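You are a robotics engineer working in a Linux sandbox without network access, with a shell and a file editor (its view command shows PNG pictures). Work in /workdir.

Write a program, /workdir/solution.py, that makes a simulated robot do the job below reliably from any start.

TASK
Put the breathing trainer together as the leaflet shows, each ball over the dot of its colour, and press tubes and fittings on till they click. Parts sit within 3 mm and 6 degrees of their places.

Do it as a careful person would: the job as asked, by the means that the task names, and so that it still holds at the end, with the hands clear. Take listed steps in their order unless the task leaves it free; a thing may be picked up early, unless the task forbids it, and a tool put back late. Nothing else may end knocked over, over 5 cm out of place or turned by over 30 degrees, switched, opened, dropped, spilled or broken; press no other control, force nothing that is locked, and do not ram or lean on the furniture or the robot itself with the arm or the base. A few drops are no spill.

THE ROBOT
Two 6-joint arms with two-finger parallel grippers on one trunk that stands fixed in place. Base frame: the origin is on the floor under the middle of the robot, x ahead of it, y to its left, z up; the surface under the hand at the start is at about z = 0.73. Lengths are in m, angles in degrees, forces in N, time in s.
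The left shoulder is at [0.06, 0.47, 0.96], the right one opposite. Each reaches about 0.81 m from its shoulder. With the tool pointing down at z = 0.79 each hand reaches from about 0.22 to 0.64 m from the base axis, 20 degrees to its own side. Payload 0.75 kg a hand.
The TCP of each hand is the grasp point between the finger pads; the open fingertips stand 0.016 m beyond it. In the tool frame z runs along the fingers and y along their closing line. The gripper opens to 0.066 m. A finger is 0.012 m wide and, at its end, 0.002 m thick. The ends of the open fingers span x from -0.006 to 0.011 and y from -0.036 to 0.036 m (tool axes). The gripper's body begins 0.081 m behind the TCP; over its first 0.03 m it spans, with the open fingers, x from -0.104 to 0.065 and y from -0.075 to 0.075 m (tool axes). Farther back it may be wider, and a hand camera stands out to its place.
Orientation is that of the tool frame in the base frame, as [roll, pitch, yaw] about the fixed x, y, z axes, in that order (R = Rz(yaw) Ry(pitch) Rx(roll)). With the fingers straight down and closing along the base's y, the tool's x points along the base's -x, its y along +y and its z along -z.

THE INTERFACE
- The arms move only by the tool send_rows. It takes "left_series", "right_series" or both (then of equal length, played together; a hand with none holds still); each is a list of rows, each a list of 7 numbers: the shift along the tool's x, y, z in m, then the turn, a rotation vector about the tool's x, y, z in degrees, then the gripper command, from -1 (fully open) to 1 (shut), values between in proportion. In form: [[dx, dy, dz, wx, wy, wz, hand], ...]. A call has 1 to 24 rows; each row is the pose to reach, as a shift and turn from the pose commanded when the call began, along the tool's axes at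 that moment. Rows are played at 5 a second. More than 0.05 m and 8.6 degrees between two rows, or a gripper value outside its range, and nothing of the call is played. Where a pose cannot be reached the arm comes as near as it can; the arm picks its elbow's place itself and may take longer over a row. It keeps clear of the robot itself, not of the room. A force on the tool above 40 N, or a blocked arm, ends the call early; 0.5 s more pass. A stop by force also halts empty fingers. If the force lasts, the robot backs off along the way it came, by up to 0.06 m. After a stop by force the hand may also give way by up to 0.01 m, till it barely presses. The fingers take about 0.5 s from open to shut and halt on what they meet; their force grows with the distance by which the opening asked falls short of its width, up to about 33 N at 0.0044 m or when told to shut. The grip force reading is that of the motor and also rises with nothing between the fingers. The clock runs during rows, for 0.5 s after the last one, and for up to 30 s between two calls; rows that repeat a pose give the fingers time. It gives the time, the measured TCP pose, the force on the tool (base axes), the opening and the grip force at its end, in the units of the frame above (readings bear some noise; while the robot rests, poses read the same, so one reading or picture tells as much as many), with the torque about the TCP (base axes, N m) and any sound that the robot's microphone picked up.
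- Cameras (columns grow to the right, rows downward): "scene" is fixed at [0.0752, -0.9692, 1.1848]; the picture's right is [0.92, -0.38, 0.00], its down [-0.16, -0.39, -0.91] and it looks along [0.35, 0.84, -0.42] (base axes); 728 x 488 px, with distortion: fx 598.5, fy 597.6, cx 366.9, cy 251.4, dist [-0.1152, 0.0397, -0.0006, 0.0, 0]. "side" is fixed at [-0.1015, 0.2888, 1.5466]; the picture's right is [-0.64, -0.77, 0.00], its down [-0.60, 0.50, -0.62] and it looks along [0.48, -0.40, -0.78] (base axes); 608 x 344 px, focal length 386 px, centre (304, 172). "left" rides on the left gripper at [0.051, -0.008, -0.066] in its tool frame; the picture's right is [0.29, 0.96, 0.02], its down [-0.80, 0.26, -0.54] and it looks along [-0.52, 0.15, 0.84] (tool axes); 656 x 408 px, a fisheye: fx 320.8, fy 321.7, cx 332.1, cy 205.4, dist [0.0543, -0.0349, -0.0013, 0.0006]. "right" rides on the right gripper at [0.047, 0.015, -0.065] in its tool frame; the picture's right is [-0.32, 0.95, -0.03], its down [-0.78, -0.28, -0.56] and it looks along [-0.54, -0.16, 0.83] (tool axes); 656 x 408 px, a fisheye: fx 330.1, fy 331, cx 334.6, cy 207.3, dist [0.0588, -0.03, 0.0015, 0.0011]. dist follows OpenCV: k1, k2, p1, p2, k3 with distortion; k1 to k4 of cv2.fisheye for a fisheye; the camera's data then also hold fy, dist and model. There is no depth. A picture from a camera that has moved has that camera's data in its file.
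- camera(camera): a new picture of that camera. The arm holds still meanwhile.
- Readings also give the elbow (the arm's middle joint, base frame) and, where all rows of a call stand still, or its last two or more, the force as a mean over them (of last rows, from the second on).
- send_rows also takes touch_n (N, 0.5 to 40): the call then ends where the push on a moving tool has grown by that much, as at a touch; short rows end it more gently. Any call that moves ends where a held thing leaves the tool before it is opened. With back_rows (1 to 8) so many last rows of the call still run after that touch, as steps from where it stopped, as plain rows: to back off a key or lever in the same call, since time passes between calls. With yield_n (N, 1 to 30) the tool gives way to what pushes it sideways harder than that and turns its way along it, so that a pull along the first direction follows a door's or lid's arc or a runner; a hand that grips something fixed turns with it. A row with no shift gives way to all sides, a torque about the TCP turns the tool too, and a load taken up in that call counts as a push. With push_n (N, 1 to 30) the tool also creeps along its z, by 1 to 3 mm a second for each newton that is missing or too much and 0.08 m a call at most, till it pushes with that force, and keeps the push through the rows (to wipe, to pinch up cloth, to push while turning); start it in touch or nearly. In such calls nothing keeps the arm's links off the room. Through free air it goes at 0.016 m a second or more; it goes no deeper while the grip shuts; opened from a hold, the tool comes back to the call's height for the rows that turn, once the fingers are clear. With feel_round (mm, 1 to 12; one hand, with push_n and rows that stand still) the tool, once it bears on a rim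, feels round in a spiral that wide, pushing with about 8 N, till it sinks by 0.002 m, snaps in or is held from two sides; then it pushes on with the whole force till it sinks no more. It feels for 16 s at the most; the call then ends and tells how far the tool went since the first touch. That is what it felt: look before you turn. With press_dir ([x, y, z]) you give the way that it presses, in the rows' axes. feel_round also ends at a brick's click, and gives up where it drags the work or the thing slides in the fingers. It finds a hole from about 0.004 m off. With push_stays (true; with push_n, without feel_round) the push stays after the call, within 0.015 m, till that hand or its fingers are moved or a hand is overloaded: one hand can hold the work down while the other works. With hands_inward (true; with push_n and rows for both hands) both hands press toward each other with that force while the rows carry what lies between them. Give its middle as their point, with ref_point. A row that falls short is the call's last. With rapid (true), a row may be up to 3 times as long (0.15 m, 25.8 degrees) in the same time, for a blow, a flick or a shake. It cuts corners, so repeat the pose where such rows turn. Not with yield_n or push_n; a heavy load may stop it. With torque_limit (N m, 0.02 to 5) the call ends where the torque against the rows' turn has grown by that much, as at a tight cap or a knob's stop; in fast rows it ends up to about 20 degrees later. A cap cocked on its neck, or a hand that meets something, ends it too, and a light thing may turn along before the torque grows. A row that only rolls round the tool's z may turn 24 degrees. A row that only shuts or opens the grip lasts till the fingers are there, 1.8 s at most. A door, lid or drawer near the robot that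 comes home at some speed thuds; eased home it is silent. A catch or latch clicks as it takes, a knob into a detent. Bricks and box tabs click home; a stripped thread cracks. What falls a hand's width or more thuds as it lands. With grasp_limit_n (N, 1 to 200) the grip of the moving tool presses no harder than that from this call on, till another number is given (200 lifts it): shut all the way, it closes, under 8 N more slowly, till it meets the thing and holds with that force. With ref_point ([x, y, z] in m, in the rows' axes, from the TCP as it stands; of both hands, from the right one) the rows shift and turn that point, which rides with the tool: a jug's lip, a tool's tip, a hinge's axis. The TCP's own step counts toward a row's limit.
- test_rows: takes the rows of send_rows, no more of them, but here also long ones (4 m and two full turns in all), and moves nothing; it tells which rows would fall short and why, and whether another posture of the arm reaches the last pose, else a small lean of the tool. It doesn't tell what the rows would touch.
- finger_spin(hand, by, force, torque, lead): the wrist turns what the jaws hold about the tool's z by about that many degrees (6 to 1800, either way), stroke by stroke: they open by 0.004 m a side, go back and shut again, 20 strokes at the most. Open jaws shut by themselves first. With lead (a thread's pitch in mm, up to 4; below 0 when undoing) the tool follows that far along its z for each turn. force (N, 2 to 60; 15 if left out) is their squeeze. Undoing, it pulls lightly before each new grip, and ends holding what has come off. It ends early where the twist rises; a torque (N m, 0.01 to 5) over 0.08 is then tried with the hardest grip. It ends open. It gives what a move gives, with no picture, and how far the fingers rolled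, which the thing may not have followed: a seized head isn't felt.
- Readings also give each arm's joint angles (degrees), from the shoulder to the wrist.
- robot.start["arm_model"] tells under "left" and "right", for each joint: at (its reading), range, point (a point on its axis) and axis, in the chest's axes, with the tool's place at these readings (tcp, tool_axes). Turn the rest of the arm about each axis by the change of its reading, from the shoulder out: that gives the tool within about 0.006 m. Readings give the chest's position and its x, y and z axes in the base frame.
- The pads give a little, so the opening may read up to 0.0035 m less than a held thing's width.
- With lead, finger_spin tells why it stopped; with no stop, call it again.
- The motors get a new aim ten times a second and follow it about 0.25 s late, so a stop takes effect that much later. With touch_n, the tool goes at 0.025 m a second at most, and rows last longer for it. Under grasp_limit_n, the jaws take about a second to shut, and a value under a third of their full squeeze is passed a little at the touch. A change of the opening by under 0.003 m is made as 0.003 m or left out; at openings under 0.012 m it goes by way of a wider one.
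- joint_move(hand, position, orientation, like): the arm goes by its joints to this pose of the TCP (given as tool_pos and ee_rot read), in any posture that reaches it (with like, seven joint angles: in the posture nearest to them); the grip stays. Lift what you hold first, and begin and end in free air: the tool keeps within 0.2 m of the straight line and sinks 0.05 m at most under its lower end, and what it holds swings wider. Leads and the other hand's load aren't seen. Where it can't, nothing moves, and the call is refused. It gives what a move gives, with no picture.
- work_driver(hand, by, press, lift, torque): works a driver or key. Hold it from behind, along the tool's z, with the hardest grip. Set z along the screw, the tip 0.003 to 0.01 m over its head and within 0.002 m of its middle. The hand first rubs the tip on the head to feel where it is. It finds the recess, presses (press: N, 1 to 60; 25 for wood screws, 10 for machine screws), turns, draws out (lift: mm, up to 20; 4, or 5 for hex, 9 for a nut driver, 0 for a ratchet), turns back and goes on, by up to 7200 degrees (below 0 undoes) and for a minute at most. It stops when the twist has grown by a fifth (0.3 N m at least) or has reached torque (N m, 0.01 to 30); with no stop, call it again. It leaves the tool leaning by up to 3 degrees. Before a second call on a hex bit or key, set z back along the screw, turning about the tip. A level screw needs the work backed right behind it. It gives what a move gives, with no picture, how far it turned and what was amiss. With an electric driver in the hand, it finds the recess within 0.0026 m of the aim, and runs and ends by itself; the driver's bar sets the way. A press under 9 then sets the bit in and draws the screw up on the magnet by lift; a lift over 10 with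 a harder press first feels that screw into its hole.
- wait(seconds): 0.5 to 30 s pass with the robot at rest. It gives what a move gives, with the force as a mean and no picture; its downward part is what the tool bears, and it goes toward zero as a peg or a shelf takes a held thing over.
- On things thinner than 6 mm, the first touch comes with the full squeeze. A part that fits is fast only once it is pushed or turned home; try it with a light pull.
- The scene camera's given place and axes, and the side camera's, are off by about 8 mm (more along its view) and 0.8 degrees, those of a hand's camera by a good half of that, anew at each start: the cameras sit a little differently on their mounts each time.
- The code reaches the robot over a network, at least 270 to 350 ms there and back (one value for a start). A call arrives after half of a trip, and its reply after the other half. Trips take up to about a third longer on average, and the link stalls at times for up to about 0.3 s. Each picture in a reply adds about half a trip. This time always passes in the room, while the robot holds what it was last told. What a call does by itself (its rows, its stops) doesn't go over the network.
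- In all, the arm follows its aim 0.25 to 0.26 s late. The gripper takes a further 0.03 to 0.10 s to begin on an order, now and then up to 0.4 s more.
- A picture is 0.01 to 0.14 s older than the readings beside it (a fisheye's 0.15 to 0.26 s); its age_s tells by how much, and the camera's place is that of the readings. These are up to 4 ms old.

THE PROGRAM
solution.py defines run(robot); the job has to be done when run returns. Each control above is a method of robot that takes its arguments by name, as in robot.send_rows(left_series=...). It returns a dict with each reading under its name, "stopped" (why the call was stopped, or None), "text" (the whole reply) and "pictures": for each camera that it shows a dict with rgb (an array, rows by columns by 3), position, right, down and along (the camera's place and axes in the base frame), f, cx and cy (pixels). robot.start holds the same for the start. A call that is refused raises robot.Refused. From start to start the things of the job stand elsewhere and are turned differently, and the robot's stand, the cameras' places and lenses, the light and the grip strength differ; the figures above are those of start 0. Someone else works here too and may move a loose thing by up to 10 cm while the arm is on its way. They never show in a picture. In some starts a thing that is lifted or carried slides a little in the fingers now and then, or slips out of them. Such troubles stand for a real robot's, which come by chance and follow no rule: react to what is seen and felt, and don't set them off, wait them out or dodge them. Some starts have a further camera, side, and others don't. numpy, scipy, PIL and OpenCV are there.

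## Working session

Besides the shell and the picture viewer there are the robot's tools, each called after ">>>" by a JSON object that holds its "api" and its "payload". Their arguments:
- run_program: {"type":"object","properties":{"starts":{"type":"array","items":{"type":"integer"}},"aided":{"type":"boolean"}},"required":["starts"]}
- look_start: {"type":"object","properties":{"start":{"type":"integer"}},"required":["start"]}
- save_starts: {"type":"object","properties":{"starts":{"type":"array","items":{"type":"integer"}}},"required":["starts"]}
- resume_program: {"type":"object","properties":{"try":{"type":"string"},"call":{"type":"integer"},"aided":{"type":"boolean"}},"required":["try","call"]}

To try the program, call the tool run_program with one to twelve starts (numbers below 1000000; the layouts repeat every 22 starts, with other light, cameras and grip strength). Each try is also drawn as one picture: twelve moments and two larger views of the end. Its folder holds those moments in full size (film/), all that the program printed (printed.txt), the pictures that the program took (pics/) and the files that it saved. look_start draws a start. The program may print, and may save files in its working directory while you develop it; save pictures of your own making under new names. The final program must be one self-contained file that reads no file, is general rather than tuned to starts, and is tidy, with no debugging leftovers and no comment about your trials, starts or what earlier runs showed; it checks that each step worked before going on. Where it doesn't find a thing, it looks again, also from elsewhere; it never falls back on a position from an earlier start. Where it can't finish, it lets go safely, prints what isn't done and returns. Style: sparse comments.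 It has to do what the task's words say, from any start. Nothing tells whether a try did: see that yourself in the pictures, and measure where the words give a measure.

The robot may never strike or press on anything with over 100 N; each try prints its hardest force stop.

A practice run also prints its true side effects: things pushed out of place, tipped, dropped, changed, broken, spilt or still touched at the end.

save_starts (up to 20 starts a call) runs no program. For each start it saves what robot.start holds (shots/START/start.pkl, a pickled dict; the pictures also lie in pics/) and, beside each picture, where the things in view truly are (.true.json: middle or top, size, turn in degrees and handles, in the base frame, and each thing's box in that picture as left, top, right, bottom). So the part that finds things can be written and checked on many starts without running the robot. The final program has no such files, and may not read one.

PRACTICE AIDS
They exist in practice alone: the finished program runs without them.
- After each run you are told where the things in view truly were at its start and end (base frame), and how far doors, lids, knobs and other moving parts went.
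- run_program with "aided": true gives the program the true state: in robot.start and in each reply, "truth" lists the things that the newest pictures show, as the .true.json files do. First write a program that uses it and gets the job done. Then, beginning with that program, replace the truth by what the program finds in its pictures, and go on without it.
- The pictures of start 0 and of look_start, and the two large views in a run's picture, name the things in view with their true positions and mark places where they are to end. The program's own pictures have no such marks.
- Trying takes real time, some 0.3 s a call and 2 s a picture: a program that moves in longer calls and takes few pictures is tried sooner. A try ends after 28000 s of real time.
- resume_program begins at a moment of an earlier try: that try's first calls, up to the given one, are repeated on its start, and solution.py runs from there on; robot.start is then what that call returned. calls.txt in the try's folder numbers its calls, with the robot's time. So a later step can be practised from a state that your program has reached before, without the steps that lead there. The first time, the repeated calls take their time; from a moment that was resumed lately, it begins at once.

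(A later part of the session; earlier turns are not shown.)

```bash
cd /workdir; cat src/e_fit.py src/f_calib.py src/g_find.py
```

```text
# ---------------------------------------------------------------- fitting shapes to edges

OPPONENTS = np.array([[1.7, 1.7, 1.7], [4.7, -4.7, 0], [2.7, 2.7, -5.4]], np.float32).T


def response(d, contrast):
    """How well a step in log colour suits an edge's contrast, from -1 to 1."""
    if contrast.ndim == 1 and contrast.any():
        return np.tanh(d @ contrast.astype(d.dtype))
    plain = np.sqrt(np.square(d @ OPPONENTS) @ np.ones(3, d.dtype)) - 0.15
    return np.tanh(plain if contrast.ndim == 1 else np.where(contrast.any(-1), (d * contrast).sum(-1), plain))


def outline(view, shape, T):
    """The shape's edges in the camera's frame, with the step that moves each by one pixel."""
    A = inv(view.T) @ T
    P, m, contrast = shape.edges(inv(A)[:3, 3])
    X = apply(A, P)
    return P, X, m @ A[:3, :3].T * norm(X, axis=1, keepdims=True) / view.f[0], contrast


def measure(view, X, step, contrast, reach):
    """Offset in pixels and strength of the best edge near each point, and which points are in sight."""
    s = np.arange(-reach - 2, reach + 2.01, 0.5)
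    uv = view.project(X[:, None] + s[:, None] * step[:, None])
    colour, clear = sample(view.blurred(0.8), uv), sample(view.clear, uv, cv2.INTER_NEAREST)
    slope = norm(colour[:, 2:] - colour[:, :-2], axis=2)[:, 2:-2]
    a, b, c = slope[:, :-2], slope[:, 1:-1], slope[:, 2:]
    s, clear = s[4:-4], clear[:, 4:-4]
    strength = response(np.log((colour[:, :-8] + 8) / (colour[:, 8:] + 8)), contrast[:, None]) * (b >= c) * (b > a) * clear
    i = np.arange(len(X)), (strength * np.exp(-0.5 * (s / reach) ** 2)).argmax(1)
    offset = s[i[1]] + 0.25 * (a - c)[i] / np.minimum((a - 2 * b + c)[i], -1e-6)
    return offset, np.where(strength[i] > 0.2, strength[i], 0), clear[:, len(s) // 2] > 0


class Fit:
    """A pose refined against edges; `spread` is the prior on shifts and turns along the working frame's axes."""

    def __init__(self, views, shape, T, spread, reaches=(6, 4, 3, 2, 2), prior=None):
        prior = T if prior is None else prior
        stiffness = np.diag(1 / np.square(spread))
        for reach in reaches:
            pivot = shape.middle(T)
            J, r, w, seen = map(np.concatenate, zip(*[self.rows(v, shape, T, pivot, reach) for v in views]))
            off = np.r_[pivot - shape.middle(prior), to_twist(T @ inv(prior))[3:]]
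            x = np.zeros(6)
            for width in (reach / 2, reach / 3, reach / 4):
                weight = 0.5 * w / (1 + ((r - J @ x) / width) ** 2)
                self.information = J.T @ (weight[:, None] * J)
                x = np.linalg.solve(self.information + stiffness, J.T @ (weight * r) - stiffness @ off)
            T = shift(pivot) @ from_twist(x) @ shift(-pivot) @ T
        self.T, self.seen = T, seen.sum()
        self.support = (w * seen * np.exp(-0.5 * ((r - J @ x) / 0.8) ** 2)).sum()
        self.score = self.support / (self.seen + 10)

    @staticmethod
    def rows(view, shape, T, pivot, reach):
        P, X, step, contrast = outline(view, shape, T)
        offset, strength, seen = measure(view, X, step, contrast, reach)
        n = step @ view.T[:3, :3].T / ((step ** 2).sum(1, keepdims=True) + 1e-18)
        return np.c_[n, np.cross(apply(T, P) - pivot, n)], offset, strength, seen


def rate(views, shape, T, moves, blur=2.0):
    """Edge response of the shape at each of the poses moves @ T."""
    total, count = 0, 10
    for view in views:
        _, X, step, contrast = outline(view, shape, T)
        keep = slice(None, None, len(X) // 150 + 1)
        A = inv(view.T) @ moves @ view.T
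        inside, outside = (view.project(apply(A, X[keep] + k * blur * step[keep])) for k in (-1, 1))
        clear = sample(view.clear, inside, cv2.INTER_NEAREST) * sample(view.clear, outside, cv2.INTER_NEAREST)
        image = np.log(view.blurred(0.6 * blur) + 8)
        total = total + (response(sample(image, inside) - sample(image, outside), contrast[keep]) * clear).sum(1)
        count = count + clear.sum(1)
    return total / (0.5 * count + 0.5 * np.max(count))


def nudges(pivot, *ranges):
    """All combinations of shifts and turns about a pivot; each range is (limit, step), or None."""
    grids = [np.arange(-r[0], r[0] * 1.001, r[1]) if r else [0.0] for r in ranges]
    x = np.stack(np.meshgrid(*grids), -1).reshape(-1, 6)
    return shift(pivot) @ frame(Rotation.from_rotvec(x[:, 3:]).as_matrix(), x[:, :3]) @ shift(-pivot)


def scan(views, shape, rest, area, yaws, count, level=None, cell=2 * MM):
    """Best places for a shape that lies as `rest` does, from the views laid flat at the height of its edges."""
    P, m, contrast = shape.edges(apply(inv(rest), shape.middle(rest) + [1e-3, 2e-3, 0.4]))
    P, m = apply(rest, P), m @ rest[:3, :3].T
    level = np.median(P[:, 2]) if level is None else level
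    keep = np.nonzero(np.abs(P[:, 2] - level) < 14 * MM)[0]
    keep = keep[::len(keep) // 120 + 1]
    P, angle, (kinds, kind) = P[keep], np.arctan2(m[keep, 1], m[keep, 0]), np.unique(contrast[keep], axis=0, return_inverse=True)
    pad = int(norm(P[:, :2], axis=1).max() / cell) + 2
    xs, ys = (np.arange(low - pad * cell, high + pad * cell, cell) for low, high in area)
    grid = np.stack(np.broadcast_arrays(xs[:, None], ys, level), -1)
    total, weight = np.zeros((len(kinds), 16, len(xs), len(ys)), np.float32), 0
    for view in views:
        uv = view.pixels(grid)
        down = unit(view.T[:3, 3] - grid)[..., 2]
        clear = cv2.erode(sample(view.clear, uv, cv2.INTER_NEAREST), np.ones((3, 3))) * np.clip(3 * down - 1.6, 0, 1)
        if not clear.any():
            continue
        flat = cv2.GaussianBlur(np.log(sample(view.blurred(0.8), uv) + 8), (0, 0), 0.6)
        dx, dy = np.gradient(-2.4 * flat, axis=(0, 1))
        for k in range(8):
            d = dx * float(np.cos(k * np.pi / 8)) + dy * float(np.sin(k * np.pi / 8))
            for i, contrast in enumerate(kinds):
                r = response(d, contrast) * clear.astype(np.float32)
                total[i, k] += r
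                total[i, k + 8] += -r if contrast.any() else r
        weight = weight + clear
    total /= weight + 0.3
    best = np.full((len(xs) - 2 * pad, len(ys) - 2 * pad), -1, np.float32)
    best_yaw = np.zeros_like(best)
    for yaw in yaws:
        at = np.round(apply(turn(2, yaw), P)[:, :2] / cell).astype(int) + pad
        bins = np.round((angle + yaw) / (np.pi / 8)).astype(int) % 16
        score = sum(total[i, k, x:x + best.shape[0], y:y + best.shape[1]] for i, k, (x, y) in zip(kind, bins, at)) / len(P)
        best_yaw[score > best], best = yaw, np.maximum(best, score)
    i, j = np.nonzero((best == cv2.dilate(best, np.ones((9, 9)))) & (best > 0.05))
    order = np.argsort(-best[i, j])[:count]
    return [shift(xs[a + pad], ys[b + pad], 0) @ turn(2, float(best_yaw[a, b])) @ rest for a, b in zip(i[order], j[order])]


# ---------------------------------------------------------------- calibration

class Fingers(Shape):
    """The three straight edges of each fingertip's silhouette, with the fingers open."""
    CORNERS = np.array([[11.4, 15.5, -32.3], [5, 0.55, 0.8], [-4.8, 0, -0.7], [-21.5, 4.6, -47.3]])

    def __init__(self, gap):
        self.gap, self.height = gap, 0

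    def lines(self, eye):
        for side in (1, -1):
            Q = (self.CORNERS + [0, self.gap / 2 / MM, 0]) * [1, side, 1]
            for a, b, n, margin in zip(Q, Q[1:], (14, 6, 16), (0.07, 0.25, 0.07)):
                P = a + (b - a) * np.linspace(margin, 1 - margin, n)[:, None]
                yield P, unit(b - a), P - Q.mean(0), -BRIGHT / 4

    def edges(self, eye):
        P, m, contrast, _ = self.raw_edges(eye / MM)
        return P * MM, m, contrast


def find_eye(arm, views):
    """Places the camera against the fingertips, from the brightest of several pictures at each pixel."""
    view = views[0].riding()
    view.rgb, view.maps, view.clear = np.max([v.rgb for v in views], 0), {}, view.lit
    shape = Fingers(view.gap)
    moves = nudges(np.zeros(3), *[(12 * MM, 2 * MM)] * 3, None, None, None)
    T = moves[rate([view], shape, np.eye(4), moves, blur=5.0).argmax()]
    fit = Fit([view], shape, T, [6 * MM] * 3 + [0.4 * DEG] * 3, (8, 6, 4, 3, 2, 2), prior=np.eye(4))
    if fit.score > 0.3:
        arm.eye = inv(fit.T) @ arm.eye
    return fit


ARM_SPREAD = np.r_[np.array([0.5, 0.7, 0.7, 1.5, 1.5, 1.5]) * DEG, np.array([1e-3, 0.04, 0.1, 0.3, 0.3, 1e-3]) * DEG,
                   [2 * MM] * 3, [0.2 * DEG] * 3, [2 * MM] * 3, [0.3 * DEG] * 3]


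def adjust(arms, sightings, epochs):
    """Joint errors, table height and size that make the base stand still within each epoch."""
    _, first, epochs = np.unique(epochs, return_index=True, return_inverse=True)
    seen = np.array([s.seen for s in sightings])
    places = [s.view.T @ s.seen for s in sightings]
    x0 = np.r_[np.zeros(24 * len(arms)), 0.73, 1.03,
               np.ravel([(*places[i][:2, 3], np.arctan2(places[i][1, 0], places[i][0, 0])) for i in first])]
    q = np.array([s.view.q for s in sightings])
    owner = np.array([arms.index(s.view.arm) for s in sightings])
    weights = np.array([s.weights for s in sightings])
    n = 24 * len(arms)

    def errors(x):
        cameras = np.zeros_like(seen)
        for k, arm in enumerate(arms):
            arm.calibrate(x[24 * k:24 * k + 24] * ARM_SPREAD)
            cameras[owner == k] = arm.pose(q[owner == k]) @ arm.eye
        spots = x[n + 2:].reshape(-1, 3)[epochs]
        expected = inv(cameras) @ shift(np.c_[spots[:, :2], np.full(len(spots), x[n])]) @ turn(2, spots[:, 2])
        miss = np.c_[expected[:, :3, 3] / x[n + 1] - seen[:, :3, 3], to_twist(expected @ inv(seen))[:, 3:]]
        return np.einsum("nij,nj->ni", weights, miss)

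    def residuals(x):
        e = errors(x)
        size = (e ** 2).sum(1, keepdims=True) + 1e-9
        return np.r_[(e * np.sqrt(25 * np.log1p(size / 25) / size)).ravel(), x[:n], (x[n] - 0.73) / 0.01, (x[n + 1] - 1.03) / 0.04]

    solution = least_squares(residuals, x0, x_scale="jac", max_nfev=25)
    return 2 * solution.cost, solution.x, norm(errors(solution.x), axis=1)


def calibrate(arms, sightings):
    """Calibrates the arms, allowing for the base having been pushed between two pictures; gives the table's height."""
    epochs = np.array([s.epoch for s in sightings])
    best = adjust(arms, sightings, epochs)
    if (best[2] > 6).sum() > 1 or best[2][-1] > 6:
        jumps = norm(np.diff([(s.view.T @ s.seen)[:2, 3] for s in sightings], axis=0), axis=1) * (np.diff(epochs) == 0)
        for k in np.argsort(-jumps)[:4]:
            split = epochs + (np.arange(len(epochs)) > k)
            trial = adjust(arms, sightings, split)
            if trial[0] + 30 < best[0]:
                best = (trial[0] + 30, *trial[1:])
                for s, epoch in zip(sightings, split):
                    s.epoch = epoch
    x = best[1]
    for k, arm in enumerate(arms):
        arm.calibrate(x[24 * k:24 * k + 24] * ARM_SPREAD)
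    table, Shape.scale = x[24 * len(arms):][:2]
    return table, shift(*x[-3:-1], table) @ turn(2, x[-1])


class Sighting:
    """The base at unit size in one camera's frame, and how far to trust that."""

    def __init__(self, view, fit):
        self.view, self.epoch = view, 0
        self.seen = inv(view.T) @ fit.T
        self.seen[:3, 3] /= Shape.scale
        lever = np.eye(6)
        lever[:3, 3:] = np.cross(np.eye(3), fit.T[:3, 3] - BASE.middle(fit.T)).T
        A = np.kron(np.eye(2), view.T[:3, :3].T) @ lever
        spread = A @ inv(fit.information + np.eye(6)) @ A.T + np.diag(np.square([0.5 * MM] * 3 + [0.12 * DEG] * 3))
        self.weights = np.linalg.cholesky(inv(spread)).T


def sight_base(view, table, guess=None):
    """The base's pose in one view, or None."""
    free = [20 * MM] * 3 + [5 * DEG] * 3
    if guess is None:
        guesses = scan([view], BASE, shift(0, 0, table), ((0.22, 0.66), (-0.34, 0.16)), np.arange(0, 360, 5) * DEG, 2,
                       level=table + BASE.size(PLATE), cell=3 * MM)
    else:
        moves = nudges(BASE.middle(guess), (9 * MM, 3 * MM), (9 * MM, 3 * MM), None, None, None, (3 * DEG, 3 * DEG))
        guesses = [moves[rate([view], BASE, guess, moves, blur=4.0).argmax()] @ guess]
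    fits = [Fit([view], BASE, T, free, (9, 6, 4, 3, 2, 2)) for T in guesses]
    return max((f for f in fits if f.score > 0.5 and f.support > 70), key=lambda f: f.support, default=None)



# ---------------------------------------------------------------- finding the loose parts

BOARD = 5.5 * MM
AREAS = {"left": ((0.19, 0.75), (-0.3, 0.5)), "right": ((0.19, 0.68), (-0.62, 0.1))}
RESTING = [15 * MM, 15 * MM, 2.5 * MM, 6 * DEG, 6 * DEG, 15 * DEG]
STILL = np.eye(4)[None]


def lying(shape, z):
    """On its side along x, with its own y axis upright."""
    T = turn(1, (97 if shape is MOUTHPIECE else 90) * DEG) @ turn(2, np.pi / 2)
    return shift(0, 0, z - apply(T, shape.size(shape.corners))[:, 2].min()) @ shift(-shape.middle(T) * [1, 1, 0]) @ T


def guesses(views, shape, z, area, count):
    """Rough poses of the shape, for each way in which it may rest."""
    half, full = np.arange(0, 180, 6) * DEG, np.arange(0, 360, 10) * DEG
    up, top = shift(0, 0, z), z + shape.size(shape.height)
    if shape is TUBE:
        return (scan(views, TUBE_CORE, lying(TUBE, z), area, half, count, cell=3 * MM)
                + scan(views, TUBE, lying(TUBE, z), area, half, count) + scan(views, TUBE, up, area, [0.0], count, top))
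    if shape in (NECK, MOUTHPIECE):
        return scan(views, shape, lying(shape, z), area, full, count)
    return scan(views, shape, up, area, half if shape is HEAD else [0.0], count, top if shape is SEAT else None)


def best_views(views, shape, T, count=4):
    def merit(view):
        eye = view.T[:3, 3] - shape.middle(T)
        shown = sample(view.clear, view.pixels(apply(T, shape.size(shape.corners[::3]))), cv2.INTER_NEAREST).mean()
        return shown ** 2 * unit(eye)[2] / norm(eye)
    ranked = sorted(((merit(v), k) for k, v in enumerate(views)), reverse=True)
    return [views[k] for m, k in ranked[:count] if m > 0.25 * ranked[0][0]]


def colour_at(views, P):
    """The median log colour at some points."""
    seen = [sample(v.blurred(0.8), v.pixels(P))[sample(v.clear, v.pixels(P), cv2.INTER_NEAREST) > 0] for v in views]
    seen = np.concatenate(seen)
    return np.log(np.median(seen, 0) + 5) if len(seen) else np.zeros(3)


def colour_name(colour):
    r, g, b = colour
    if r - g > 0.6 and r - b > 0.5:
        return "red"
    if min(r, g) - b > 0.6 and abs(r - g) < 0.45:
        return "yellow"
    return "green" if g - r > 0.35 and g - b > 0.1 else None


def refine(views, shape, T, spread=RESTING, reaches=(5, 4, 3, 2, 2)):
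    """The best fit near T, scored by the part's colour as well as its edges."""
    slides = np.arange(-8, 9, 4) * MM if shape is TUBE and abs(T[2, 2]) < 0.5 else [0]
    fit = max((Fit(views, shape, T @ shift(0, 0, s), spread, reaches) for s in slides), key=lambda f: f.score)
    if shape is TUBE and abs(T[2, 2]) < 0.5:
        fit.score += 0.3 * rate(views, TUBE_CORE, fit.T, STILL, 3.5)[0]
    elif shape is TUBE:
        fit.score += 0.15
    elif isinstance(shape, Ball):
        inside = shape.middle(fit.T) + 4 * MM * np.r_[np.eye(3), -np.eye(3)]
        fit.score *= BALLS.get(colour_name(colour_at(views, inside))) is shape
    return fit


def overlap(a, b):
    (shape, T), (other, pose) = a, b
    spine = apply(T, shape.size(np.outer(np.linspace(0.15, 0.85, 8) * shape.height, EZ)))
    return other.distance(apply(inv(pose), spine)).min() < 4 * MM


def find_parts(views, wanted, table, area, taken):
    """Poses for as many of the wanted shapes as show, each in a place of its own."""
    fits = []
    for shape in dict.fromkeys(wanted):
        for T in guesses(views, shape, table + BOARD / 2, area, 3 * wanted.count(shape) + 3):
            near = best_views(views, shape, T)
            if near:
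                fits.append((refine(near, shape, T), shape))
    found, wanted = [], list(wanted)
    for fit, shape in sorted(fits, key=lambda f: -f[0].score):
        thing = shape, fit.T
        if shape in wanted and fit.score > 0.4 and not any(overlap(thing, other) for other in taken + found):
            wanted.remove(shape)
            found.append(thing)
    return found


def find_fixtures(views, table):
    """The two boards and the leaflet."""
    found = []
    for shape, area in zip(BOARDS, (((0.28, 0.58), (-0.1, 0.34)), ((0.28, 0.6), (-0.54, -0.12)))):
        starts = scan(views, shape, shift(0, 0, table), area, np.arange(-36, 37, 2) * DEG, 3, cell=3 * MM)
        fits = [Fit(views, shape, T, [10 * MM, 10 * MM, MM, 0.2 * DEG, 0.2 * DEG, 3 * DEG], (5, 3, 2)) for T in starts]
        found += [(shape, f.T) for f in sorted(fits, key=lambda f: -f.score)[:1] if f.score > 0.3]
    T = shift(0.61, -0.13, table) @ turn(2, -np.pi / 2) @ turn(0, 60 * DEG) @ shift(0, 0.1485, 0)
    moves = nudges(T[:3, 3], (0.13, 0.01), (0.225, 0.0125), None, None, None, (16 * DEG, 4 * DEG))
    T = moves[rate(views, LEAFLET, T, moves, 6.0).argmax()] @ T
    fit = Fit(views, LEAFLET, T, [20 * MM, 20 * MM, 3 * MM, 0.3 * DEG, DEG, 4 * DEG], (9, 6, 4, 3))
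    return found + [(LEAFLET, fit.T) if fit.score > 0.35 else UNSEEN[1]]
```

```bash
cd /workdir; cat src/h_plan.py; cat dev/x4.py dev/log.py dev/rep.py dev/core.py mk.sh
```

```text
# ---------------------------------------------------------------- planning

STAND = Shape([Piece(0, 835, 400, 900, corner=0, at=(-208, 0))], ANY, scale=1.0), np.eye(4)
UNSEEN = [(Shape([Piece(0, 855, 900, corner=0)], ANY, scale=1.0), np.eye(4)),
          (Shape([Piece(-50, 0, 170, 900, corner=0)], ANY, scale=1.0), shift(0.58, 0, 0.87) @ turn(1, -60 * DEG))]
OTHER_HAND = Shape([Piece(-85, 0, 34, 68, corner=0, top=(8, 38)), Piece(-155, -70, 95, 80, corner=30, at=(-24, 0)),
                    Piece(-260, -150, 42)], ANY, scale=1.0)
FOREARM = Shape([Piece(0, 300, 45)], ANY, scale=1.0)
PALM = np.array([*[(x, y, -101, 22) for x in (-17, 9) for y in (-60, -30, 0, 30, 60)],
                 *[(x, y, z, r) for x, z, r in ((51, -85, 18), (-90, -122, 23), (-98, -138, 23)) for y in (-10, 10)],
                 (35, 0, -105, 20), (-58, 0, -128, 26), *[(-4, 0, -z, 35) for z in (135, 175, 215, 245)]]) * MM
LIFTS = np.array([0, 12, 35, 70]) * MM


def soft(x, hard, easy):
    """A cost that is zero from `easy` up, one at `hard`, and endless below."""
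    return np.where(x >= hard, np.clip((easy - x) / (easy - hard), 0, 1) ** 2, np.inf)


def strain(q):
    """Cost of a posture near a joint limit, a stretched elbow or a straight wrist."""
    limits = soft(np.minimum(q - JOINT_LOW, JOINT_HIGH - q), 4 * DEG, 16 * DEG).sum(-1)
    wrist = np.abs(q[..., 4])
    return (limits + soft(q[..., 2], 36 * DEG, 62 * DEG) + soft(wrist, 10 * DEG, 30 * DEG)
            + soft(-wrist, -102 * DEG, -92 * DEG) + soft(-np.abs(q[..., 3]), -np.pi, -0.5))


def hand_spheres(gap):
    fingers = []
    for depth in (0, 6, 13, 21, 30, 40, 52, 62, 72, 85):
        x0, x1, *ys = (np.interp(depth, list(FINGER), column) for column in np.transpose(list(FINGER.values())))
        fingers += [(x * MM, side * (gap / 2 + y * MM), -depth * MM, 0)
                    for x in np.linspace(x0, x1, 2 + int((x1 - x0) / 14)) for y in ys for side in (1, -1)]
    return np.r_[fingers, PALM]


def part_spheres(shape, T):
    P = [(p.low + (p.high - p.low) * u)[::2] for p in shape.pieces for u in np.linspace(0, 1, 2 + int(np.ptp(p.z) / 20))]
    sole = shape.pieces[0]
    P = np.concatenate(P + [sole.low[::2] * [1, u, 1] for u in np.arange(0, 0.9, 14 / sole.half[0, 1])])
    return np.c_[apply(T, shape.size(P)), np.zeros(len(P))]


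class Space:
    """The table and the things that a hand has to keep off."""

    def __init__(self, table, things):
        self.table, self.things = table, [STAND, *things]

    def clearance(self, T, spheres, far=40 * MM):
        P = apply(T.reshape(-1, 4, 4), spheres[:, :3])
        r = np.broadcast_to(spheres[:, 3], P.shape[:2])
        d = np.minimum(P[..., 2] - r - self.table, far)
        for shape, pose in self.things:
            box = apply(pose, shape.size(shape.corners))
            low, high = box.min(0) - far, box.max(0) + far
            near = P[..., 2] - r < high[2]
            for k in (0, 1):
                near &= (P[..., k] + r > low[k]) & (P[..., k] - r < high[k])
            d[near] = np.minimum(d[near], shape.distance(apply(inv(pose), P[near])) - r[near])
        return d.min(1).reshape(T.shape[:-2])

    def descent(self, arm, T, spheres, lifts=LIFTS):
        """Cost of coming straight down to each pose, and the posture at the bottom."""
        path = shift(np.outer(lifts, EZ))[:, None] @ T.reshape(-1, 4, 4)
        Q = arm.postures(path)
        cost = strain(Q).max(0) + soft(-np.abs(np.diff(Q, axis=0)).max((0, -1)), -40 * DEG, -20 * DEG)
        q, cost = Q[0, np.arange(len(cost)), cost.argmin(1)], cost.min(1)
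        for lifted in path:
            ok = np.isfinite(cost)
            cost[ok] += soft(self.clearance(lifted[ok], spheres, 10 * MM), 1.5 * MM, 8 * MM)
        return cost.reshape(T.shape[:-2]), q.reshape(*T.shape[:-2], 6)

    def viewpoint(self, arm, point, distance, direction=-EZ):
        """A posture from which the point shows in the clear part of the hand's picture, or None."""
        round_, lean, roll = np.meshgrid(np.arange(0, 360, 45) * DEG, np.arange(0, 51, 10) * DEG, np.arange(0, 360, 20) * DEG)
        sight = along(arm.eye[:3, 3], arm.eye[:3, :3] @ [0, -0.27, 1], EX)
        T = (along(point, direction) @ turn(2, round_) @ turn(1, lean) @ turn(2, roll) @ shift(0, 0, -distance) @ inv(sight))
        Q = arm.postures(T)
        cost = strain(Q) + 3 * lean[..., None] + np.nan_to_num(0.1 * np.abs(Q - arm.q).sum(-1) + 0.3 * np.abs(Q[..., 5]))
        cost += soft(self.clearance(T, hand_spheres(WIDEST)), 20 * MM, 35 * MM)[..., None]
        best = np.unravel_index(cost.argmin(), cost.shape)
        return Q[best] if np.isfinite(cost[best]) else None

    def passable(self, arm, route, spheres):
        path = np.concatenate([np.linspace(a, b, int(np.abs(b - a).max() / (2 * DEG)) + 2) for a, b in zip(route, route[1:])])
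        T = arm.pose(path)
        room = self.clearance(T, spheres)
        gone = np.r_[0, np.cumsum(norm(np.diff(T[:, :3, 3], axis=0), axis=1))]
        wanted = np.minimum(room[0] + 0.15 * gone, room[-1] + 0.15 * (gone[-1] - gone))
        return (room > np.minimum(wanted - 4 * MM, 22 * MM)).all()

    def route(self, arm, goal, spheres):
        """Postures to pass through on the way to the goal."""
        start, up = arm.q, -np.eye(6)[1] * DEG
        options = [[]]
        for a in (6, 12, 20, 30):
            options += [[(start + goal) / 2 + 1.5 * a * up], [goal + a * up], [start + a * up]]
            options += [[start + a * up, goal + b * up] for b in (6, 12, 20, 30)]
        dice = np.random.default_rng(0)
        for _ in range(150):
            options.append([q + dice.normal(size=6) * [5, 8, 10, 15, 15, 15] * DEG + 15 * up for q in (start, goal)])
        for vias in options:
            if all(np.isfinite(strain(q)) for q in vias) and self.passable(arm, [start, *vias, goal], spheres):
                return [*vias, goal]
        raise Trouble("no free way for the hand")


def grips(shape, upright):
    """Hand poses on a part, in its frame: by height and tilt along the first axis, by turn about it along the second."""
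    at, heights, depth, _ = HOLDS[shape]
    tilts = np.arange(-50, 51, 10) if upright else np.r_[np.arange(-110, -39, 10), np.arange(40, 111, 10)]
    height, tilt = (a.ravel() for a in np.meshgrid(heights, tilts * DEG))
    G = shift(shape.size(np.outer(height, EZ))) @ turn(1, np.pi + tilt) @ shift(0, 0, depth * MM)
    spins = np.arange(0, 360, {HEAD: 180, MOUTHPIECE: 90}.get(shape, 15)) * DEG
    return shift(shape.size([*at, 0])) @ turn(2, spins) @ G[:, None], tilt


def likenesses(shape):
    """The turns of a part that leave it looking the same."""
    if shape in (HEAD, BASE):
        return np.eye(4)[None]
    spins = turn(2, np.arange(0, 360, 180 if shape is MOUTHPIECE else 15) * DEG)
    if isinstance(shape, Ball):
        middle = shift(shape.middle(np.eye(4)))
        return (middle @ spins[:, None] @ turn(1, np.arange(-60, 61, 15) * DEG) @ inv(middle)).reshape(-1, 4, 4)
    return spins

def press_test(job, arm, shape, hand):
    rb = job.robot
    def rep(tag): mark_('press', tag=tag, shape=shape, goal=hand(0), text=arm.text, force=arm.force, arm=arm)
    rep('above')
    if isinstance(shape, Ball):
        arm.glide(hand(0), touch_n=3); rep('low'); return
    arm.glide(hand(-3 * MM), speed=0.012, touch_n=6); rep('touch')
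    down = (chain(arm.command)[2][:3, :3].T @ -EZ).tolist()
    still = [[0, 0, 0, 0, 0, 0, 1]]
    for n in (10, 20, 28):
        try: arm.note(rb.send_rows(**{arm.side + '_series': still * 10}, push_n=n, press_dir=down)); rep('push%d' % n)
        except rb.Refused as e: print('refused', e)
    arm.reckon(None, .4 * DEG)
    if abs(arm.pose()[2, 3] - hand(0)[2, 3]) > 3.5 * MM:
        arm.note(rb.send_rows(**{arm.side + '_series': still * 4}, push_n=25, press_dir=down, feel_round=4)); rep('feel')
    arm.reckon(None, .4 * DEG)
    arm.note(rb.send_rows(**{arm.side + '_series': [[*(-1.5 * MM * np.array(down)), 0, 0, 0, 1]] * 2})); rep('ease')
    job.align(arm); rep('seen')
    arm.reckon(None, .4 * DEG)
def main(robot):
    job = Job(robot); job.survey()
    mark_('survey', loose=[(name_of(s), T) for s, T in job.loose], fixtures=[T for s, T in job.fixtures], table=job.table, base=job.base)
    print([name_of(s) for s, T in job.loose], len(job.fixtures))
    for k, (s, T) in enumerate(job.loose):
        if s is HEAD:
            t = [t for e in LOG for t in e.get('r', {}).get('truth') or [] if t['name'] == 'trainer head'][-1]
            if np.cos(t['yaw'] * DEG - np.arctan2(T[1, 0], T[0, 0])) < 0: job.loose[k] = s, T @ turn(2, np.pi)
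    for _ in range(2):
        try:
            if not job.shift_base(): break
        except Trouble as e: print('base', e); job.find_base(job.busy)
    for shape, home, entry in job.steps():
        for attempt in range(2):
            arm = job.arms[shape in STOCK['right']]
            try:
                job.watch(arm)
                if not arm.held:
                    plan = job.choose([t for t in job.loose if t[0] is shape], job.base @ home @ shift(0, 0, shape.size(entry) * isinstance(shape, Ball)), [arm])
                    if plan is None: raise Trouble('no plan')
                    job.pick(*plan)
                job.insert(arm, home, entry); break
            except Trouble as e:
                print(name_of(shape), e); mark_('note', text=str(e))
                if arm.held and arm.gap < 0.008: arm.held = None
                arm.glide(raised(arm.pose(), 30 * MM))
                if arm.held: job.find_base(arm); continue
                arm.open(WIDEST); want = list(STOCK[arm.side])
                for s, _ in job.fitted:
                    if s in want: want.remove(s)
                job.loose = [t for t in job.loose if t[0] not in STOCK[arm.side]] + find_parts([v.without(job.trainer()) for v in job.overview(arm)], want, job.table, AREAS[arm.side], job.trainer())
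        else: break
        dump()

import os as _os, pickle as _pk, time as _time, traceback as _tb
np.set_printoptions(precision=2, suppress=True, linewidth=200)
LOG = []
def name_of(shape):
    return next(k for k, v in [*globals().items(), *BALLS.items()] if v is shape)
class Logged:
    def __init__(s, r): s._r = r; s.start = r.start; s.Refused = r.Refused; LOG.append(dict(n='start', kw={}, r=dict(r.start))); s.truth = r.start.get('truth')
    def __getattr__(s, n):
        def call(**kw):
            try: r = getattr(s._r, n)(**kw)
            except s.Refused as e:
                LOG.append(dict(n=n, kw=kw, refused=str(e))); raise
            LOG.append(dict(n=n, kw=kw, r=dict(r)))
            if r.get('pictures'):
                _os.makedirs('mine', exist_ok=True); LOG[-1]['r']['pictures'] = {}
                for k, p in r['pictures'].items():
                    f = 'mine/%04d_%s.png' % (len(LOG) - 1, k); cv2.imwrite(f, np.ascontiguousarray(p['rgb'][..., ::-1])); LOG[-1]['r']['pictures'][k] = dict(p, rgb=f)
            if r.get('truth'): s.truth = r['truth']
            return r
        return call
def mark_(n, **kw):
    if 'shape' in kw: kw['shape'] = name_of(kw['shape'])
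    if 'arm' in kw:
        a = kw.pop('arm'); kw.update(side=a.side, pose=a.pose(), gap=a.gap, scale=Shape.scale, cal={k: a.__dict__[k] for k in ('eye', 'offset', 'flex', 'root', 'tip')}, command=a.command.copy(), q=a.q.copy())
    LOG.append(dict(n='mark', what=n, **kw))
def dump(): _pk.dump(LOG, open('log.pkl', 'wb'))
def run(robot):
    try: main(Logged(robot))
    except Exception: _tb.print_exc(limit=-3)
    dump()
from core import *
np.set_printoptions(precision=1)
def tw(A,B,sh): return '%s %s'%((sh.middle(A)-sh.middle(B))*1000,to_twist(A@inv(B))[3:]/DEG)
L=readlog(sys.argv[1]); want=sys.argv[2].split(',') if len(sys.argv)>2 and sys.argv[2]!='all' else None; lo,hi=map(int,sys.argv[3:5]) if len(sys.argv)>4 else (0,1e9)
for i,e in enumerate(L):
    if not lo<=i<=hi: continue
    if 'refused' in e: print(i,'REFUSED',e['refused'][:150])
    if e['n']!='mark': continue
    w=e['what']; Shape.scale=e.get('scale',1)
    if want and w not in want: continue
    if w in('sight','base','held','joint'): print(i,w,e['side'][0],e['shape'],'%.2f'%e['score'],e.get('seen',''),tw(e['T'],e['T0'],shape_of(e['shape'])))
    elif w=='down': print(i,w,(e['pose']-e['T'])[:3,3]*1000)
    elif w=='shut': print(i,w,'%.1f'%(e['gap']*1000))
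    elif w=='press':
        t=[l for l in e['text'].split('\n') if not l.startswith(('left','right','chest','t:','truth'))]
        print(i,w,e['shape'],e['tag'],'a%d'%(angle_between(e['pose'][:3,2],-EZ)/DEG),(e['pose']-e['goal'])[:3,3]*1000,'F',e['force'],' '.join(t)[:170])
    elif w=='note': print(i,w,e['text'])
    elif w=='choose': print(i,w,'%.1f'%e['cost'])
import pickle,glob,sys,time,os
SRC='/workdir/src/'
for _f in open(SRC+'order.txt').read().split(): exec(compile(open(SRC+_f).read(),SRC+_f,'exec'))
np.set_printoptions(precision=2,suppress=True,linewidth=200)
class Stub:
    def __init__(s,start): s.start=start
def readlog(run):
    run=os.path.basename(sorted(glob.glob('/workdir/runs/*'+str(run)))[-1]); L=pickle.load(open('/workdir/runs/%s/log.pkl'%run,'rb')); L[0]['run']=run; return L
def pic(L,i):
    s=L[i]['kw']['camera']; p=L[i]['r']['pictures'][s]
    return dict(p,rgb=cv2.imread('/workdir/runs/%s/%s'%(L[0]['run'],p['rgb']))[...,::-1].copy()) if isinstance(p['rgb'],str) else p
def shape_of(n): return BALLS.get(n) or globals()[n]
def view_at(L,i):
    """the last picture before mark i, with that mark's calibration"""
    m=L[i]; a=Arm(Stub(L[0]['r']),m['side']); a.__dict__.update(m['cal']); Shape.scale=m['scale']
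    while L[i]['n']!='camera' or L[i]['kw']['camera']!=a.side: i-=1
    j=i
    while 't' not in L[j].get('r',{}) or L[j]['n']=='camera': j-=1
    a.note(L[j]['r']); v=View(pic(L,i),a); v.i=i; v.truth=L[i]['r'].get('truth'); return v
def load(run):
    L=readlog(run); rb=Stub(L[0]['r']); arms={s:Arm(rb,s) for s in('left','right')}; views=[]; tag=None
    for s,a in arms.items(): v=View(rb.start['pictures'][s],a); v.tag='start'; v.truth=rb.start.get('truth'); v.i=0; views.append(v)
    for i,e in enumerate(L[1:]):
        if e['n']=='mark': tag=e['what']
        elif 't' in e.get('r',{}):
            for a in arms.values(): a.note(e['r'])
        elif e['n']=='camera' and e['kw']['camera'] in arms:
            s=e['kw']['camera']; v=View(pic(L,i+1),arms[s]); v.tag=tag; v.truth=e['r'].get('truth'); v.i=i+1; views.append(v)
    return arms,views,L
def draw(v,things,k=1,crop=None,gain=True,mask=False):
    im=v.rgb[...,::-1].astype('f'); im=np.clip(im*(230/np.percentile(im,98) if gain else 1),0,255).astype('u1')
    if mask: im[v.clear==0]=im[v.clear==0]//2+np.array([60,0,0],'u1')
    im=cv2.resize(im,None,fx=k,fy=k,interpolation=cv2.INTER_CUBIC); c=None
    for shape,T in things:
        P,X,step,con=outline(v,shape,T); o,w,seen=measure(v,X,step,con,2); uv=(v.project(X)+.5)*k-.5; c=uv.mean(0) if c is None else c
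        for u,o,w,s in zip(uv,o,w,seen):
            if s: cv2.circle(im,tuple(int(round(a)) for a in u),0 if k<2 else 1,(0,255,255) if w>0 and abs(o)<1 else (0,0,255),-1)
    if crop: im=cv2.getRectSubPix(im,(crop,crop) if np.isscalar(crop) else crop,tuple(float(round(a)) for a in c))
    return im
def sheet(ims,cols,out='/workdir/tmp/a.png'):
    ims=list(ims); ims+=[ims[0]*0]*(-len(ims)%cols); cv2.imwrite(out,np.vstack([np.hstack(ims[i:i+cols]) for i in range(0,len(ims),cols)]))
def prepared(run,n=99):
    arms,views,L=load(run); A=list(arms.values()); f='/workdir/runs/%s/cal.pkl'%run
    if os.path.exists(f):
        st,table,B,Shape.scale=pickle.load(open(f,'rb'))
        for a,d in zip(A,st): a.__dict__.update(d)
    else:
        Shape.scale=1.03
        for a in A: find_eye(a,[v for v in views if v.arm is a and v.gap>.064][:6])
        for v in views: v.place()
        S=[]
        for v in views[:n]:
            q=sight_base(v,.73)
            if q: S.append(Sighting(v,q))
        table,B=calibrate(A,S); print(run,[int(s.epoch) for s in S],B[:3,3],Shape.scale)
        pickle.dump(([{k:a.__dict__[k] for k in('eye','offset','flex','root','tip')} for a in A],table,B,Shape.scale),open(f,'wb'))
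    for v in views: v.place()
    return arms,views,L,table,B
KINDS={'ball seat':SEAT,'clear tube':TUBE,'red ball':BALLS['red'],'yellow ball':BALLS['yellow'],'green ball':BALLS['green'],'trainer head':HEAD,'round filter':FILTER,'ribbed neck':NECK,'flat mouthpiece':MOUTHPIECE}
def truths(L,name):
    out=[]
    for e in L:
        for t in e.get('r',{}).get('truth') or []:
            if t['name']==name and not any(norm(np.subtract(t['centre'],o['centre']))<.004 for o in out): out.append(t)
    return out
#!/bin/bash
cd /workdir; (cd src; cat $(cat order.txt)) > solution.py; for f in "$@"; do cat dev/$f.py >> solution.py; done; python -c "import ast;ast.parse(open('/workdir/solution.py').read())"
```

```bash
cd /workdir; cat src/i_job.py
```

```text
# ---------------------------------------------------------------- the job

SURVEY = {"left": [(0.33, 0.27), (0.55, 0.30), (0.46, 0.15), (0.60, 0.08), (0.33, 0.02)],
          "right": [(0.32, -0.44), (0.50, -0.42), (0.50, -0.17), (0.33, -0.17)]}
STOCK = {"left": [SEAT] * 3 + [TUBE] * 3 + list(BALLS.values()), "right": [HEAD, FILTER, NECK, MOUTHPIECE]}


def raised(T, height):
    return shift(0, 0, height) @ T


class Job:
    def __init__(self, robot):
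        self.robot = robot
        self.arms = [Arm(robot, side) for side in ("left", "right")]
        self.table, self.base, self.busy, self.watched = 0.73, None, None, None
        self.fixtures, self.loose, self.fitted = list(UNSEEN), [], []

    # ---- moving and looking

    def trainer(self):
        if self.base is None:
            return []
        return [(BASE, self.base), *[(shape, self.base @ home) for shape, home in self.fitted]]

    def other(self, arm):
        return self.arms[arm is self.arms[0]]

    def space(self, arm, but=None):
        other = self.other(arm)
        limbs = [(OTHER_HAND, other.pose()), (FOREARM, other.root @ chain(other.q)[0])]
        return Space(self.table, [t for t in self.fixtures + self.loose + self.trainer() + limbs if t[1] is not but])

    def load(self, arm, gap=None):
        spheres = hand_spheres(arm.gap if gap is None else gap)
        return np.r_[spheres, part_spheres(*arm.held)] if arm.held else spheres

    def swing(self, arm, q, halvings=2):
        try:
            arm.swing(q)
        except self.robot.Refused:
            if not halvings:
                raise Trouble("the arm refused a move")
            self.swing(arm, (arm.q + q) / 2, halvings - 1)
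            self.swing(arm, q, halvings - 1)
        if arm.stopped:
            raise Trouble("a move was stopped")

    def travel(self, arm, goal):
        for q in self.space(arm).route(arm, goal, self.load(arm)):
            self.swing(arm, q)

    def park(self, arm):
        self.travel(arm, np.array([0.2 * np.sign(arm.shoulder[1, 3]), -0.2, 1.7, 0, 1.5, 0]))

    def use(self, arm):
        """Gives the table to one arm."""
        if self.busy is not arm:
            self.park(self.other(arm))
            self.busy, self.watched = arm, None

    def watch(self, arm):
        """Has the other hand's camera look at the trainer from its own side."""
        self.use(arm)
        if self.watched is None or norm((self.watched - self.base)[:3, 3]) > 15 * MM:
            other = self.other(arm)
            way = self.base[:3, :3] @ {"left": (0.5, -0.85, -0.7), "right": (0.3, 0.95, -0.7)}[other.side]
            q = self.space(other).viewpoint(other, raised(self.base, 70 * MM)[:3, 3], 0.27, way)
            if q is not None:
                self.travel(other, q)
                self.watched = self.base

    def picture(self, arm):
        arm.note(self.robot.wait(seconds=0.5))
        return View(self.robot.camera(camera=arm.side)["pictures"][arm.side], arm)

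    def look(self, arm, sights):
        """Pictures of (point, distance, direction) sights, as far as the arm can get them."""
        self.use(arm)
        views = []
        for sight in sights:
            q = self.space(arm).viewpoint(arm, *sight)
            if q is not None:
                self.travel(arm, q)
                views.append(self.picture(arm))
        return views

    def overview(self, arm):
        return self.look(arm, [((*at, self.table), 0.34, (0.1, 0, -1)) for at in SURVEY[arm.side]])

    def survey(self):
        views = [View(self.robot.start["pictures"][arm.side], arm) for arm in self.arms]
        for arm in self.arms:
            views += self.overview(arm)
            find_eye(arm, [v for v in views if v.arm is arm])
            for view in views:
                view.place()
            fits = [f for f in (sight_base(v, self.table) for v in views) if f]
            if not fits:
                raise Trouble("the base is not in sight")
            middle = raised(fits[-1].T, 30 * MM)[:3, 3]
            out = unit((middle - arm.shoulder[:3, 3]) * [1, 1, 0])
            ways = [a * out + b * np.cross(EZ, out) - EZ for a, b in ((0, 0), (0.7, 0), (0.4, 0.6), (0.4, -0.6))]
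            views += self.look(arm, [(middle, 0.25, way) for way in ways])
        sightings = [Sighting(v, f) for v, f in ((v, sight_base(v, self.table)) for v in views) if f]
        self.table, self.base = calibrate(self.arms, sightings)
        for view in views:
            view.place()
        views = [v.without(self.trainer()) for v in views]
        self.fixtures = find_fixtures(views, self.table)
        for arm in self.arms:
            self.loose += find_parts([v for v in views if v.arm is arm], STOCK[arm.side], self.table,
                                     AREAS[arm.side], self.trainer() + self.loose)

    # ---- choosing grips

    def options(self, arm, thing):
        """For each kind of grip on a part: the part's pose, the hand's pose on it, and the cost of picking it so."""
        shape, pose = thing
        upright = pose[2, 2] > 0.7
        G, tilt = grips(shape, upright)
        spheres = hand_spheres(min(shape.size(HOLDS[shape][3]) + 16 * MM, WIDEST))
        ends = [pose] + ([pose @ shift(0, 0, shape.size(shape.height)) @ turn(0, np.pi)] if shape is TUBE and not upright else [])
        for end in ends:
            T = end @ G
            cost = (angle_between(T[..., :3, 2], -EZ) / (50 * DEG)) ** 2 + (T[..., 2, 1] / 0.35) ** 2
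            cost[cost > 4] = np.inf
            ok = np.isfinite(cost)
            cost[ok] += self.space(arm).descent(arm, T[ok], spheres)[0]
            for k in np.nonzero(np.isfinite(cost.min(1)))[0]:
                for j in np.argsort(cost[k])[:1 if len(likenesses(shape)) > 2 else 4]:
                    if np.isfinite(cost[k, j]):
                        yield end, G[k, j], cost[k, j] + 0.4 * (tilt[k] / (60 * DEG)) ** 2

    def placing(self, arm, shape, grip, goal, but=None):
        """The cheapest of the like poses in which the part can be set down: cost, the part's pose and the posture."""
        poses = goal @ likenesses(shape)
        T = poses @ grip
        cost, q = self.space(arm, but).descent(arm, T, hand_spheres(shape.size(HOLDS[shape][3]) + 7 * MM))
        cost += 0.3 * (angle_between(T[:, :3, 2], -EZ) / (60 * DEG)) ** 2 + 0.03 * np.nan_to_num(np.abs(q[:, 5]))
        k = cost.argmin()
        return cost[k], poses[k], q[k]

    def choose(self, things, goal, arms):
        """The cheapest way to bring one of these things to the goal: arm, thing, its pose, the grip."""
        best = np.inf, None
        for arm, thing in itertools.product(arms, things):
            for end, grip, cost in sorted(self.options(arm, thing), key=lambda o: o[2]):
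                if cost < best[0]:
                    cost += self.placing(arm, thing[0], grip, goal, thing[1])[0] + unseen(arm, thing[0], grip)
                    best = min(best, (cost, (arm, thing, end, grip)), key=lambda b: b[0])
        mark_('choose', cost=best[0])
        return best[1]

    # ---- picking

    def sight(self, view, shape, T, spread):
        moves = nudges(shape.middle(T), (10 * MM, 2 * MM), (10 * MM, 2 * MM), None, None, None, (6 * DEG, 6 * DEG))
        T = moves[rate([view], TUBE_CORE if shape is TUBE and T[2, 2] < 0.5 else shape, T, moves, 3.5).argmax()] @ T
        return refine([view], shape, T, spread, (7, 5, 3, 2, 2))

    def pick(self, arm, thing, pose, grip):
        shape = thing[0]
        width = shape.size(HOLDS[shape][3])
        self.use(arm)
        q = self.space(arm).descent(arm, pose @ grip, hand_spheres(width + 16 * MM))[1]
        self.travel(arm, arm.solve(raised(pose @ grip, LIFTS[-1]), q))
        for height in (LIFTS[-1], 30 * MM):
            if height < LIFTS[-1]:
                arm.lower(raised(pose @ grip, height), 4 * MM)
            view = self.picture(arm)
            fit = self.sight(view, shape, pose, [5 * MM, 5 * MM, 1.5 * MM, 3 * DEG, 3 * DEG, 10 * DEG])
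            mark_('sight', shape=shape, T0=pose, T=fit.T, score=fit.score, arm=arm)
            if fit.score < 0.3:
                raise Trouble("the part is no longer there")
            pose = fit.T
            if height == LIFTS[-1]:
                arm.open(width + 16 * MM)
        arm.lower(raised(pose @ grip, 14 * MM), 1.5 * MM)
        arm.glide(pose @ grip, touch_n=9)
        mark_('down', T=pose @ grip, arm=arm)
        before = arm.pose()
        arm.open(0)
        mark_('shut', arm=arm)
        if not 0.55 * width < arm.gap < width + 3 * MM:
            arm.open(width + 16 * MM)
            arm.glide(raised(arm.pose(), LIFTS[-1]))
            raise Trouble("the grip missed")
        held = inv(before) @ pose
        arm.held = shape, centred(shape, held, grip)
        self.loose = [t for t in self.loose if t is not thing]
        arm.glide(raised(arm.pose(), LIFTS[-1]))

    # ---- fitting

    def sight_trainer(self, view, held):
        view = view.without([t for t in held + self.trainer()[1:] if t[0] is not TUBE])
        fit = Fit([view], BASE, self.base, [3 * MM, 3 * MM, 1.5 * MM, 0.3 * DEG, 0.3 * DEG, 2 * DEG], (9, 6, 4, 3, 2, 2))
        mark_('base', shape=BASE, T0=self.base, T=fit.T, score=fit.score, seen=fit.seen, arm=view.arm)
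        return fit.T if fit.score > 0.4 and fit.support > 30 else None

    def sight_held(self, arm, view):
        shape, held = arm.held
        fit = Fit([view.riding()], shape, held, [1.5 * MM, 0.3 * MM, 1.5 * MM, 0.7 * DEG, 3 * DEG, 0.7 * DEG], (9, 6, 4, 3, 2, 2))
        mark_('held', shape=shape, T0=held, T=fit.T, score=fit.score, seen=fit.seen, arm=arm)
        if fit.score > 0.3:
            arm.held = shape, fit.T

    def align(self, arm):
        """Measures the held part against the base with both hands' cameras."""
        own = self.picture(arm)
        self.sight_held(arm, own)
        shape, pose = arm.held[0], arm.pose() @ arm.held[1]
        views = [own]
        if self.watched is not None:
            hand = [apply(arm.pose(), P) for P in (*finger_hulls(arm.gap), PALM[:10, :3] * [1.8, 1.3, 0.9])]
            views.append(self.picture(self.other(arm)).cover(*hand))
        seen = [(v, T) for v, T in ((v, self.sight_trainer(v, [(shape, pose)])) for v in views) if T is not None]
        if not seen:
            raise Trouble("the base is no longer there")
        for view, T in seen:
            if view is own:
                self.base = T
            view.T = self.base @ inv(T) @ view.T
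        fit = Fit([v for v, _ in seen], shape, pose, [1.5 * MM] * 3 + [2 * DEG] * 3, (6, 4, 3, 2, 2))
        mark_('joint', shape=shape, T0=pose, T=fit.T, score=fit.score, seen=fit.seen, arm=arm, cams={v.arm.side: v.T for v, _ in seen}, base=self.base)
        if fit.score > 0.3:
            arm.held = shape, inv(arm.pose()) @ fit.T

    def insert(self, arm, home, entry):
        shape = arm.held[0]
        goal = home @ shift(0, 0, shape.size(entry)) if isinstance(shape, Ball) else home
        cost, pose, q = self.placing(arm, shape, inv(arm.held[1]), self.base @ goal)
        if not np.isfinite(cost):
            raise Trouble("the place is out of reach")
        goal = inv(self.base) @ pose

        def hand(height):
            return raised(self.base @ goal @ inv(arm.held[1]), height)

        top = 0 if isinstance(shape, Ball) else shape.size(entry)
        self.travel(arm, arm.solve(hand(top + 45 * MM), q))
        self.align(arm)
        arm.lower(hand(top + 12 * MM), 3 * MM)
        self.align(arm)
        arm.lower(hand(top + 2.5 * MM), 0.8 * MM)
        press_test(self, arm, shape, hand)
        arm.held = None
        arm.open(arm.gap + 8 * MM)
        arm.glide(raised(arm.pose(), LIFTS[-1]))
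        self.fitted.append((shape, home))
        arm.open(WIDEST)
        for a in self.arms:
            self.picture(a)
            mark_('after', shape=shape, T=self.base @ home, arm=a, base=self.base)

    # ---- the base

    def base_spots(self):
        """Free places for the base and their costs, the best first."""
        x, y, yaw = (a.ravel() for a in np.meshgrid(np.arange(0.28, 0.52, 0.01), np.arange(-0.26, 0.1, 0.01), np.arange(-90, 91, 10) * DEG))
        T = shift(np.c_[x, y, np.full(len(x), self.table)]) @ turn(2, yaw)
        known = np.concatenate([apply(pose, shape.size(shape.corners))[:, :2] for shape, pose in self.fixtures[:-1] + self.loose + self.trainer()])
        hull = ConvexHull(known).equations
        rim = apply(T, BASE.size(BASE.pieces[0].low[::4]))
        cost = self.awkward(T) + soft(-(rim[..., :2] @ hull[:, :2].T + hull[:, 2]).max((1, 2)), -10 * MM, 0)
        ok = np.nonzero(np.isfinite(cost))[0]
        spheres = part_spheres(Shape(BASE.pieces[:1], ANY), np.eye(4))
        cost[ok] += soft(Space(0, self.fixtures + self.loose).clearance(T[ok], spheres), 6 * MM, 25 * MM)
        order = np.argsort(cost)[:np.isfinite(cost).sum()]
        return T[order], cost[order]

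    def awkward(self, T):
        """How hard it would be to build the trainer with its base at these poses."""
        left, right = (arm.shoulder[:2, 3] for arm in self.arms)
        collars = apply(T, BASE.size(np.c_[COLLARS, [0] * 3]))[..., :2]
        fittings = apply(T, BASE.size([(*SPIGOT_AT, 0), (0, POST_AT[1], 0)]))[..., :2]
        far = np.maximum(norm(collars - left, axis=-1).max(-1), norm(fittings - right, axis=-1).max(-1))
        near = np.minimum(collars[..., 0].min(-1), fittings[..., 0].min(-1))
        yaw = np.arctan2(T[..., 1, 0], T[..., 0, 0])
        return (np.maximum(far - 0.57, 0) / 0.06) ** 2 + (np.maximum(0.29 - near, 0) / 0.04) ** 2 + (wrap(yaw - 10 * DEG) / (60 * DEG)) ** 2

    def shift_base(self):
        """Carries the base by its post to where both hands can work on it; false if it is well enough where it is."""
        spots, costs = self.base_spots()
        keep = np.unique(np.r_[np.arange(40), np.geomspace(40, 3000, 80)].astype(int))
        spots, costs = spots[keep[keep < len(spots)]], costs[keep[keep < len(spots)]]
        best = self.awkward(self.base) - 0.5, None
        for arm in self.arms:
            for pose, grip, cost in self.options(arm, (BASE, self.base)):
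                total = cost + costs + self.space(arm, self.base).descent(arm, spots @ grip, hand_spheres(36 * MM))[0]
                if len(total) and total.min() < best[0]:
                    best = total.min(), (arm, grip, spots[total.argmin()])
        mark_('shift', now=self.awkward(self.base), then=best[0], T0=self.base, T=best[1] and best[1][2])
        if best[1] is None:
            return False
        arm, grip, spot = best[1]
        self.pick(arm, (BASE, self.base), self.base, grip)
        self.base = None
        T = spot @ inv(arm.held[1])
        q = self.space(arm).descent(arm, T, hand_spheres(36 * MM))[1]
        self.travel(arm, arm.solve(raised(T, LIFTS[-1]), q))
        arm.glide(raised(T, 15 * MM))
        self.sight_held(arm, self.picture(arm))
        arm.glide(raised(T, -2 * MM), touch_n=7)
        arm.held, self.base = None, spot
        arm.open(WIDEST)
        arm.glide(raised(arm.pose(), LIFTS[-1]))
        self.find_base(arm)
        return True

    def find_base(self, arm):
        for view in self.look(arm, [(raised(self.base, 30 * MM)[:3, 3], 0.25, -EZ)]):
            fit = sight_base(view, self.table)
            if fit:
                fit = Fit([view], BASE, fit.T, [5 * MM, 5 * MM, MM, 0.3 * DEG, 0.3 * DEG, 3 * DEG],
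                          prior=shift(*fit.T[:2, 3], self.table) @ turn(2, np.arctan2(fit.T[1, 0], fit.T[0, 0])))
                mark_('base', shape=BASE, T0=self.base, T=fit.T, score=fit.score, seen=fit.seen, arm=arm)
                self.base = fit.T

    def steps(self):
        at = lambda xy, z: shift(BASE.size([*xy, z]))
        yield from ((SEAT, at(c, 16.8), 8.7) for c in COLLARS)
        yield from ((TUBE, at(c, 16.8), 20.5) for c in COLLARS)
        yield from ((BALLS[n], at(c, 35.2), 73) for n, c in zip(BALLS, COLLARS))
        yield HEAD, at((-1.1, 18.7), 102.4), 7
        yield FILTER, at(SPIGOT_AT, 21.3), 9
        yield NECK, at(SPIGOT_AT, 45.3), 11
        yield MOUTHPIECE, at(SPIGOT_AT, 100.3), 9


def centred(shape, held, grip):
    """The part's pose in the hand once the closing fingers have centred and squared it."""
    planned = inv(grip)
    d = to_twist(held @ inv(planned))
    at = apply(held, apply(grip, -HOLDS[shape][2] * MM * EZ))
    return shift(at * [1, 0, 1]) @ turn(1, d[4]) @ shift(0, 0, HOLDS[shape][2] * MM) @ planned


def unseen(arm, shape, grip):
    """Cost of a grip that leaves the part's lower end out of the hand's picture."""
    x, y, z = apply(inv(arm.eye) @ inv(grip), np.zeros(3))
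    return 1.5 * np.clip((abs(np.arctan2(y, z)) - 24 * DEG) / (10 * DEG), 0, 1)
```

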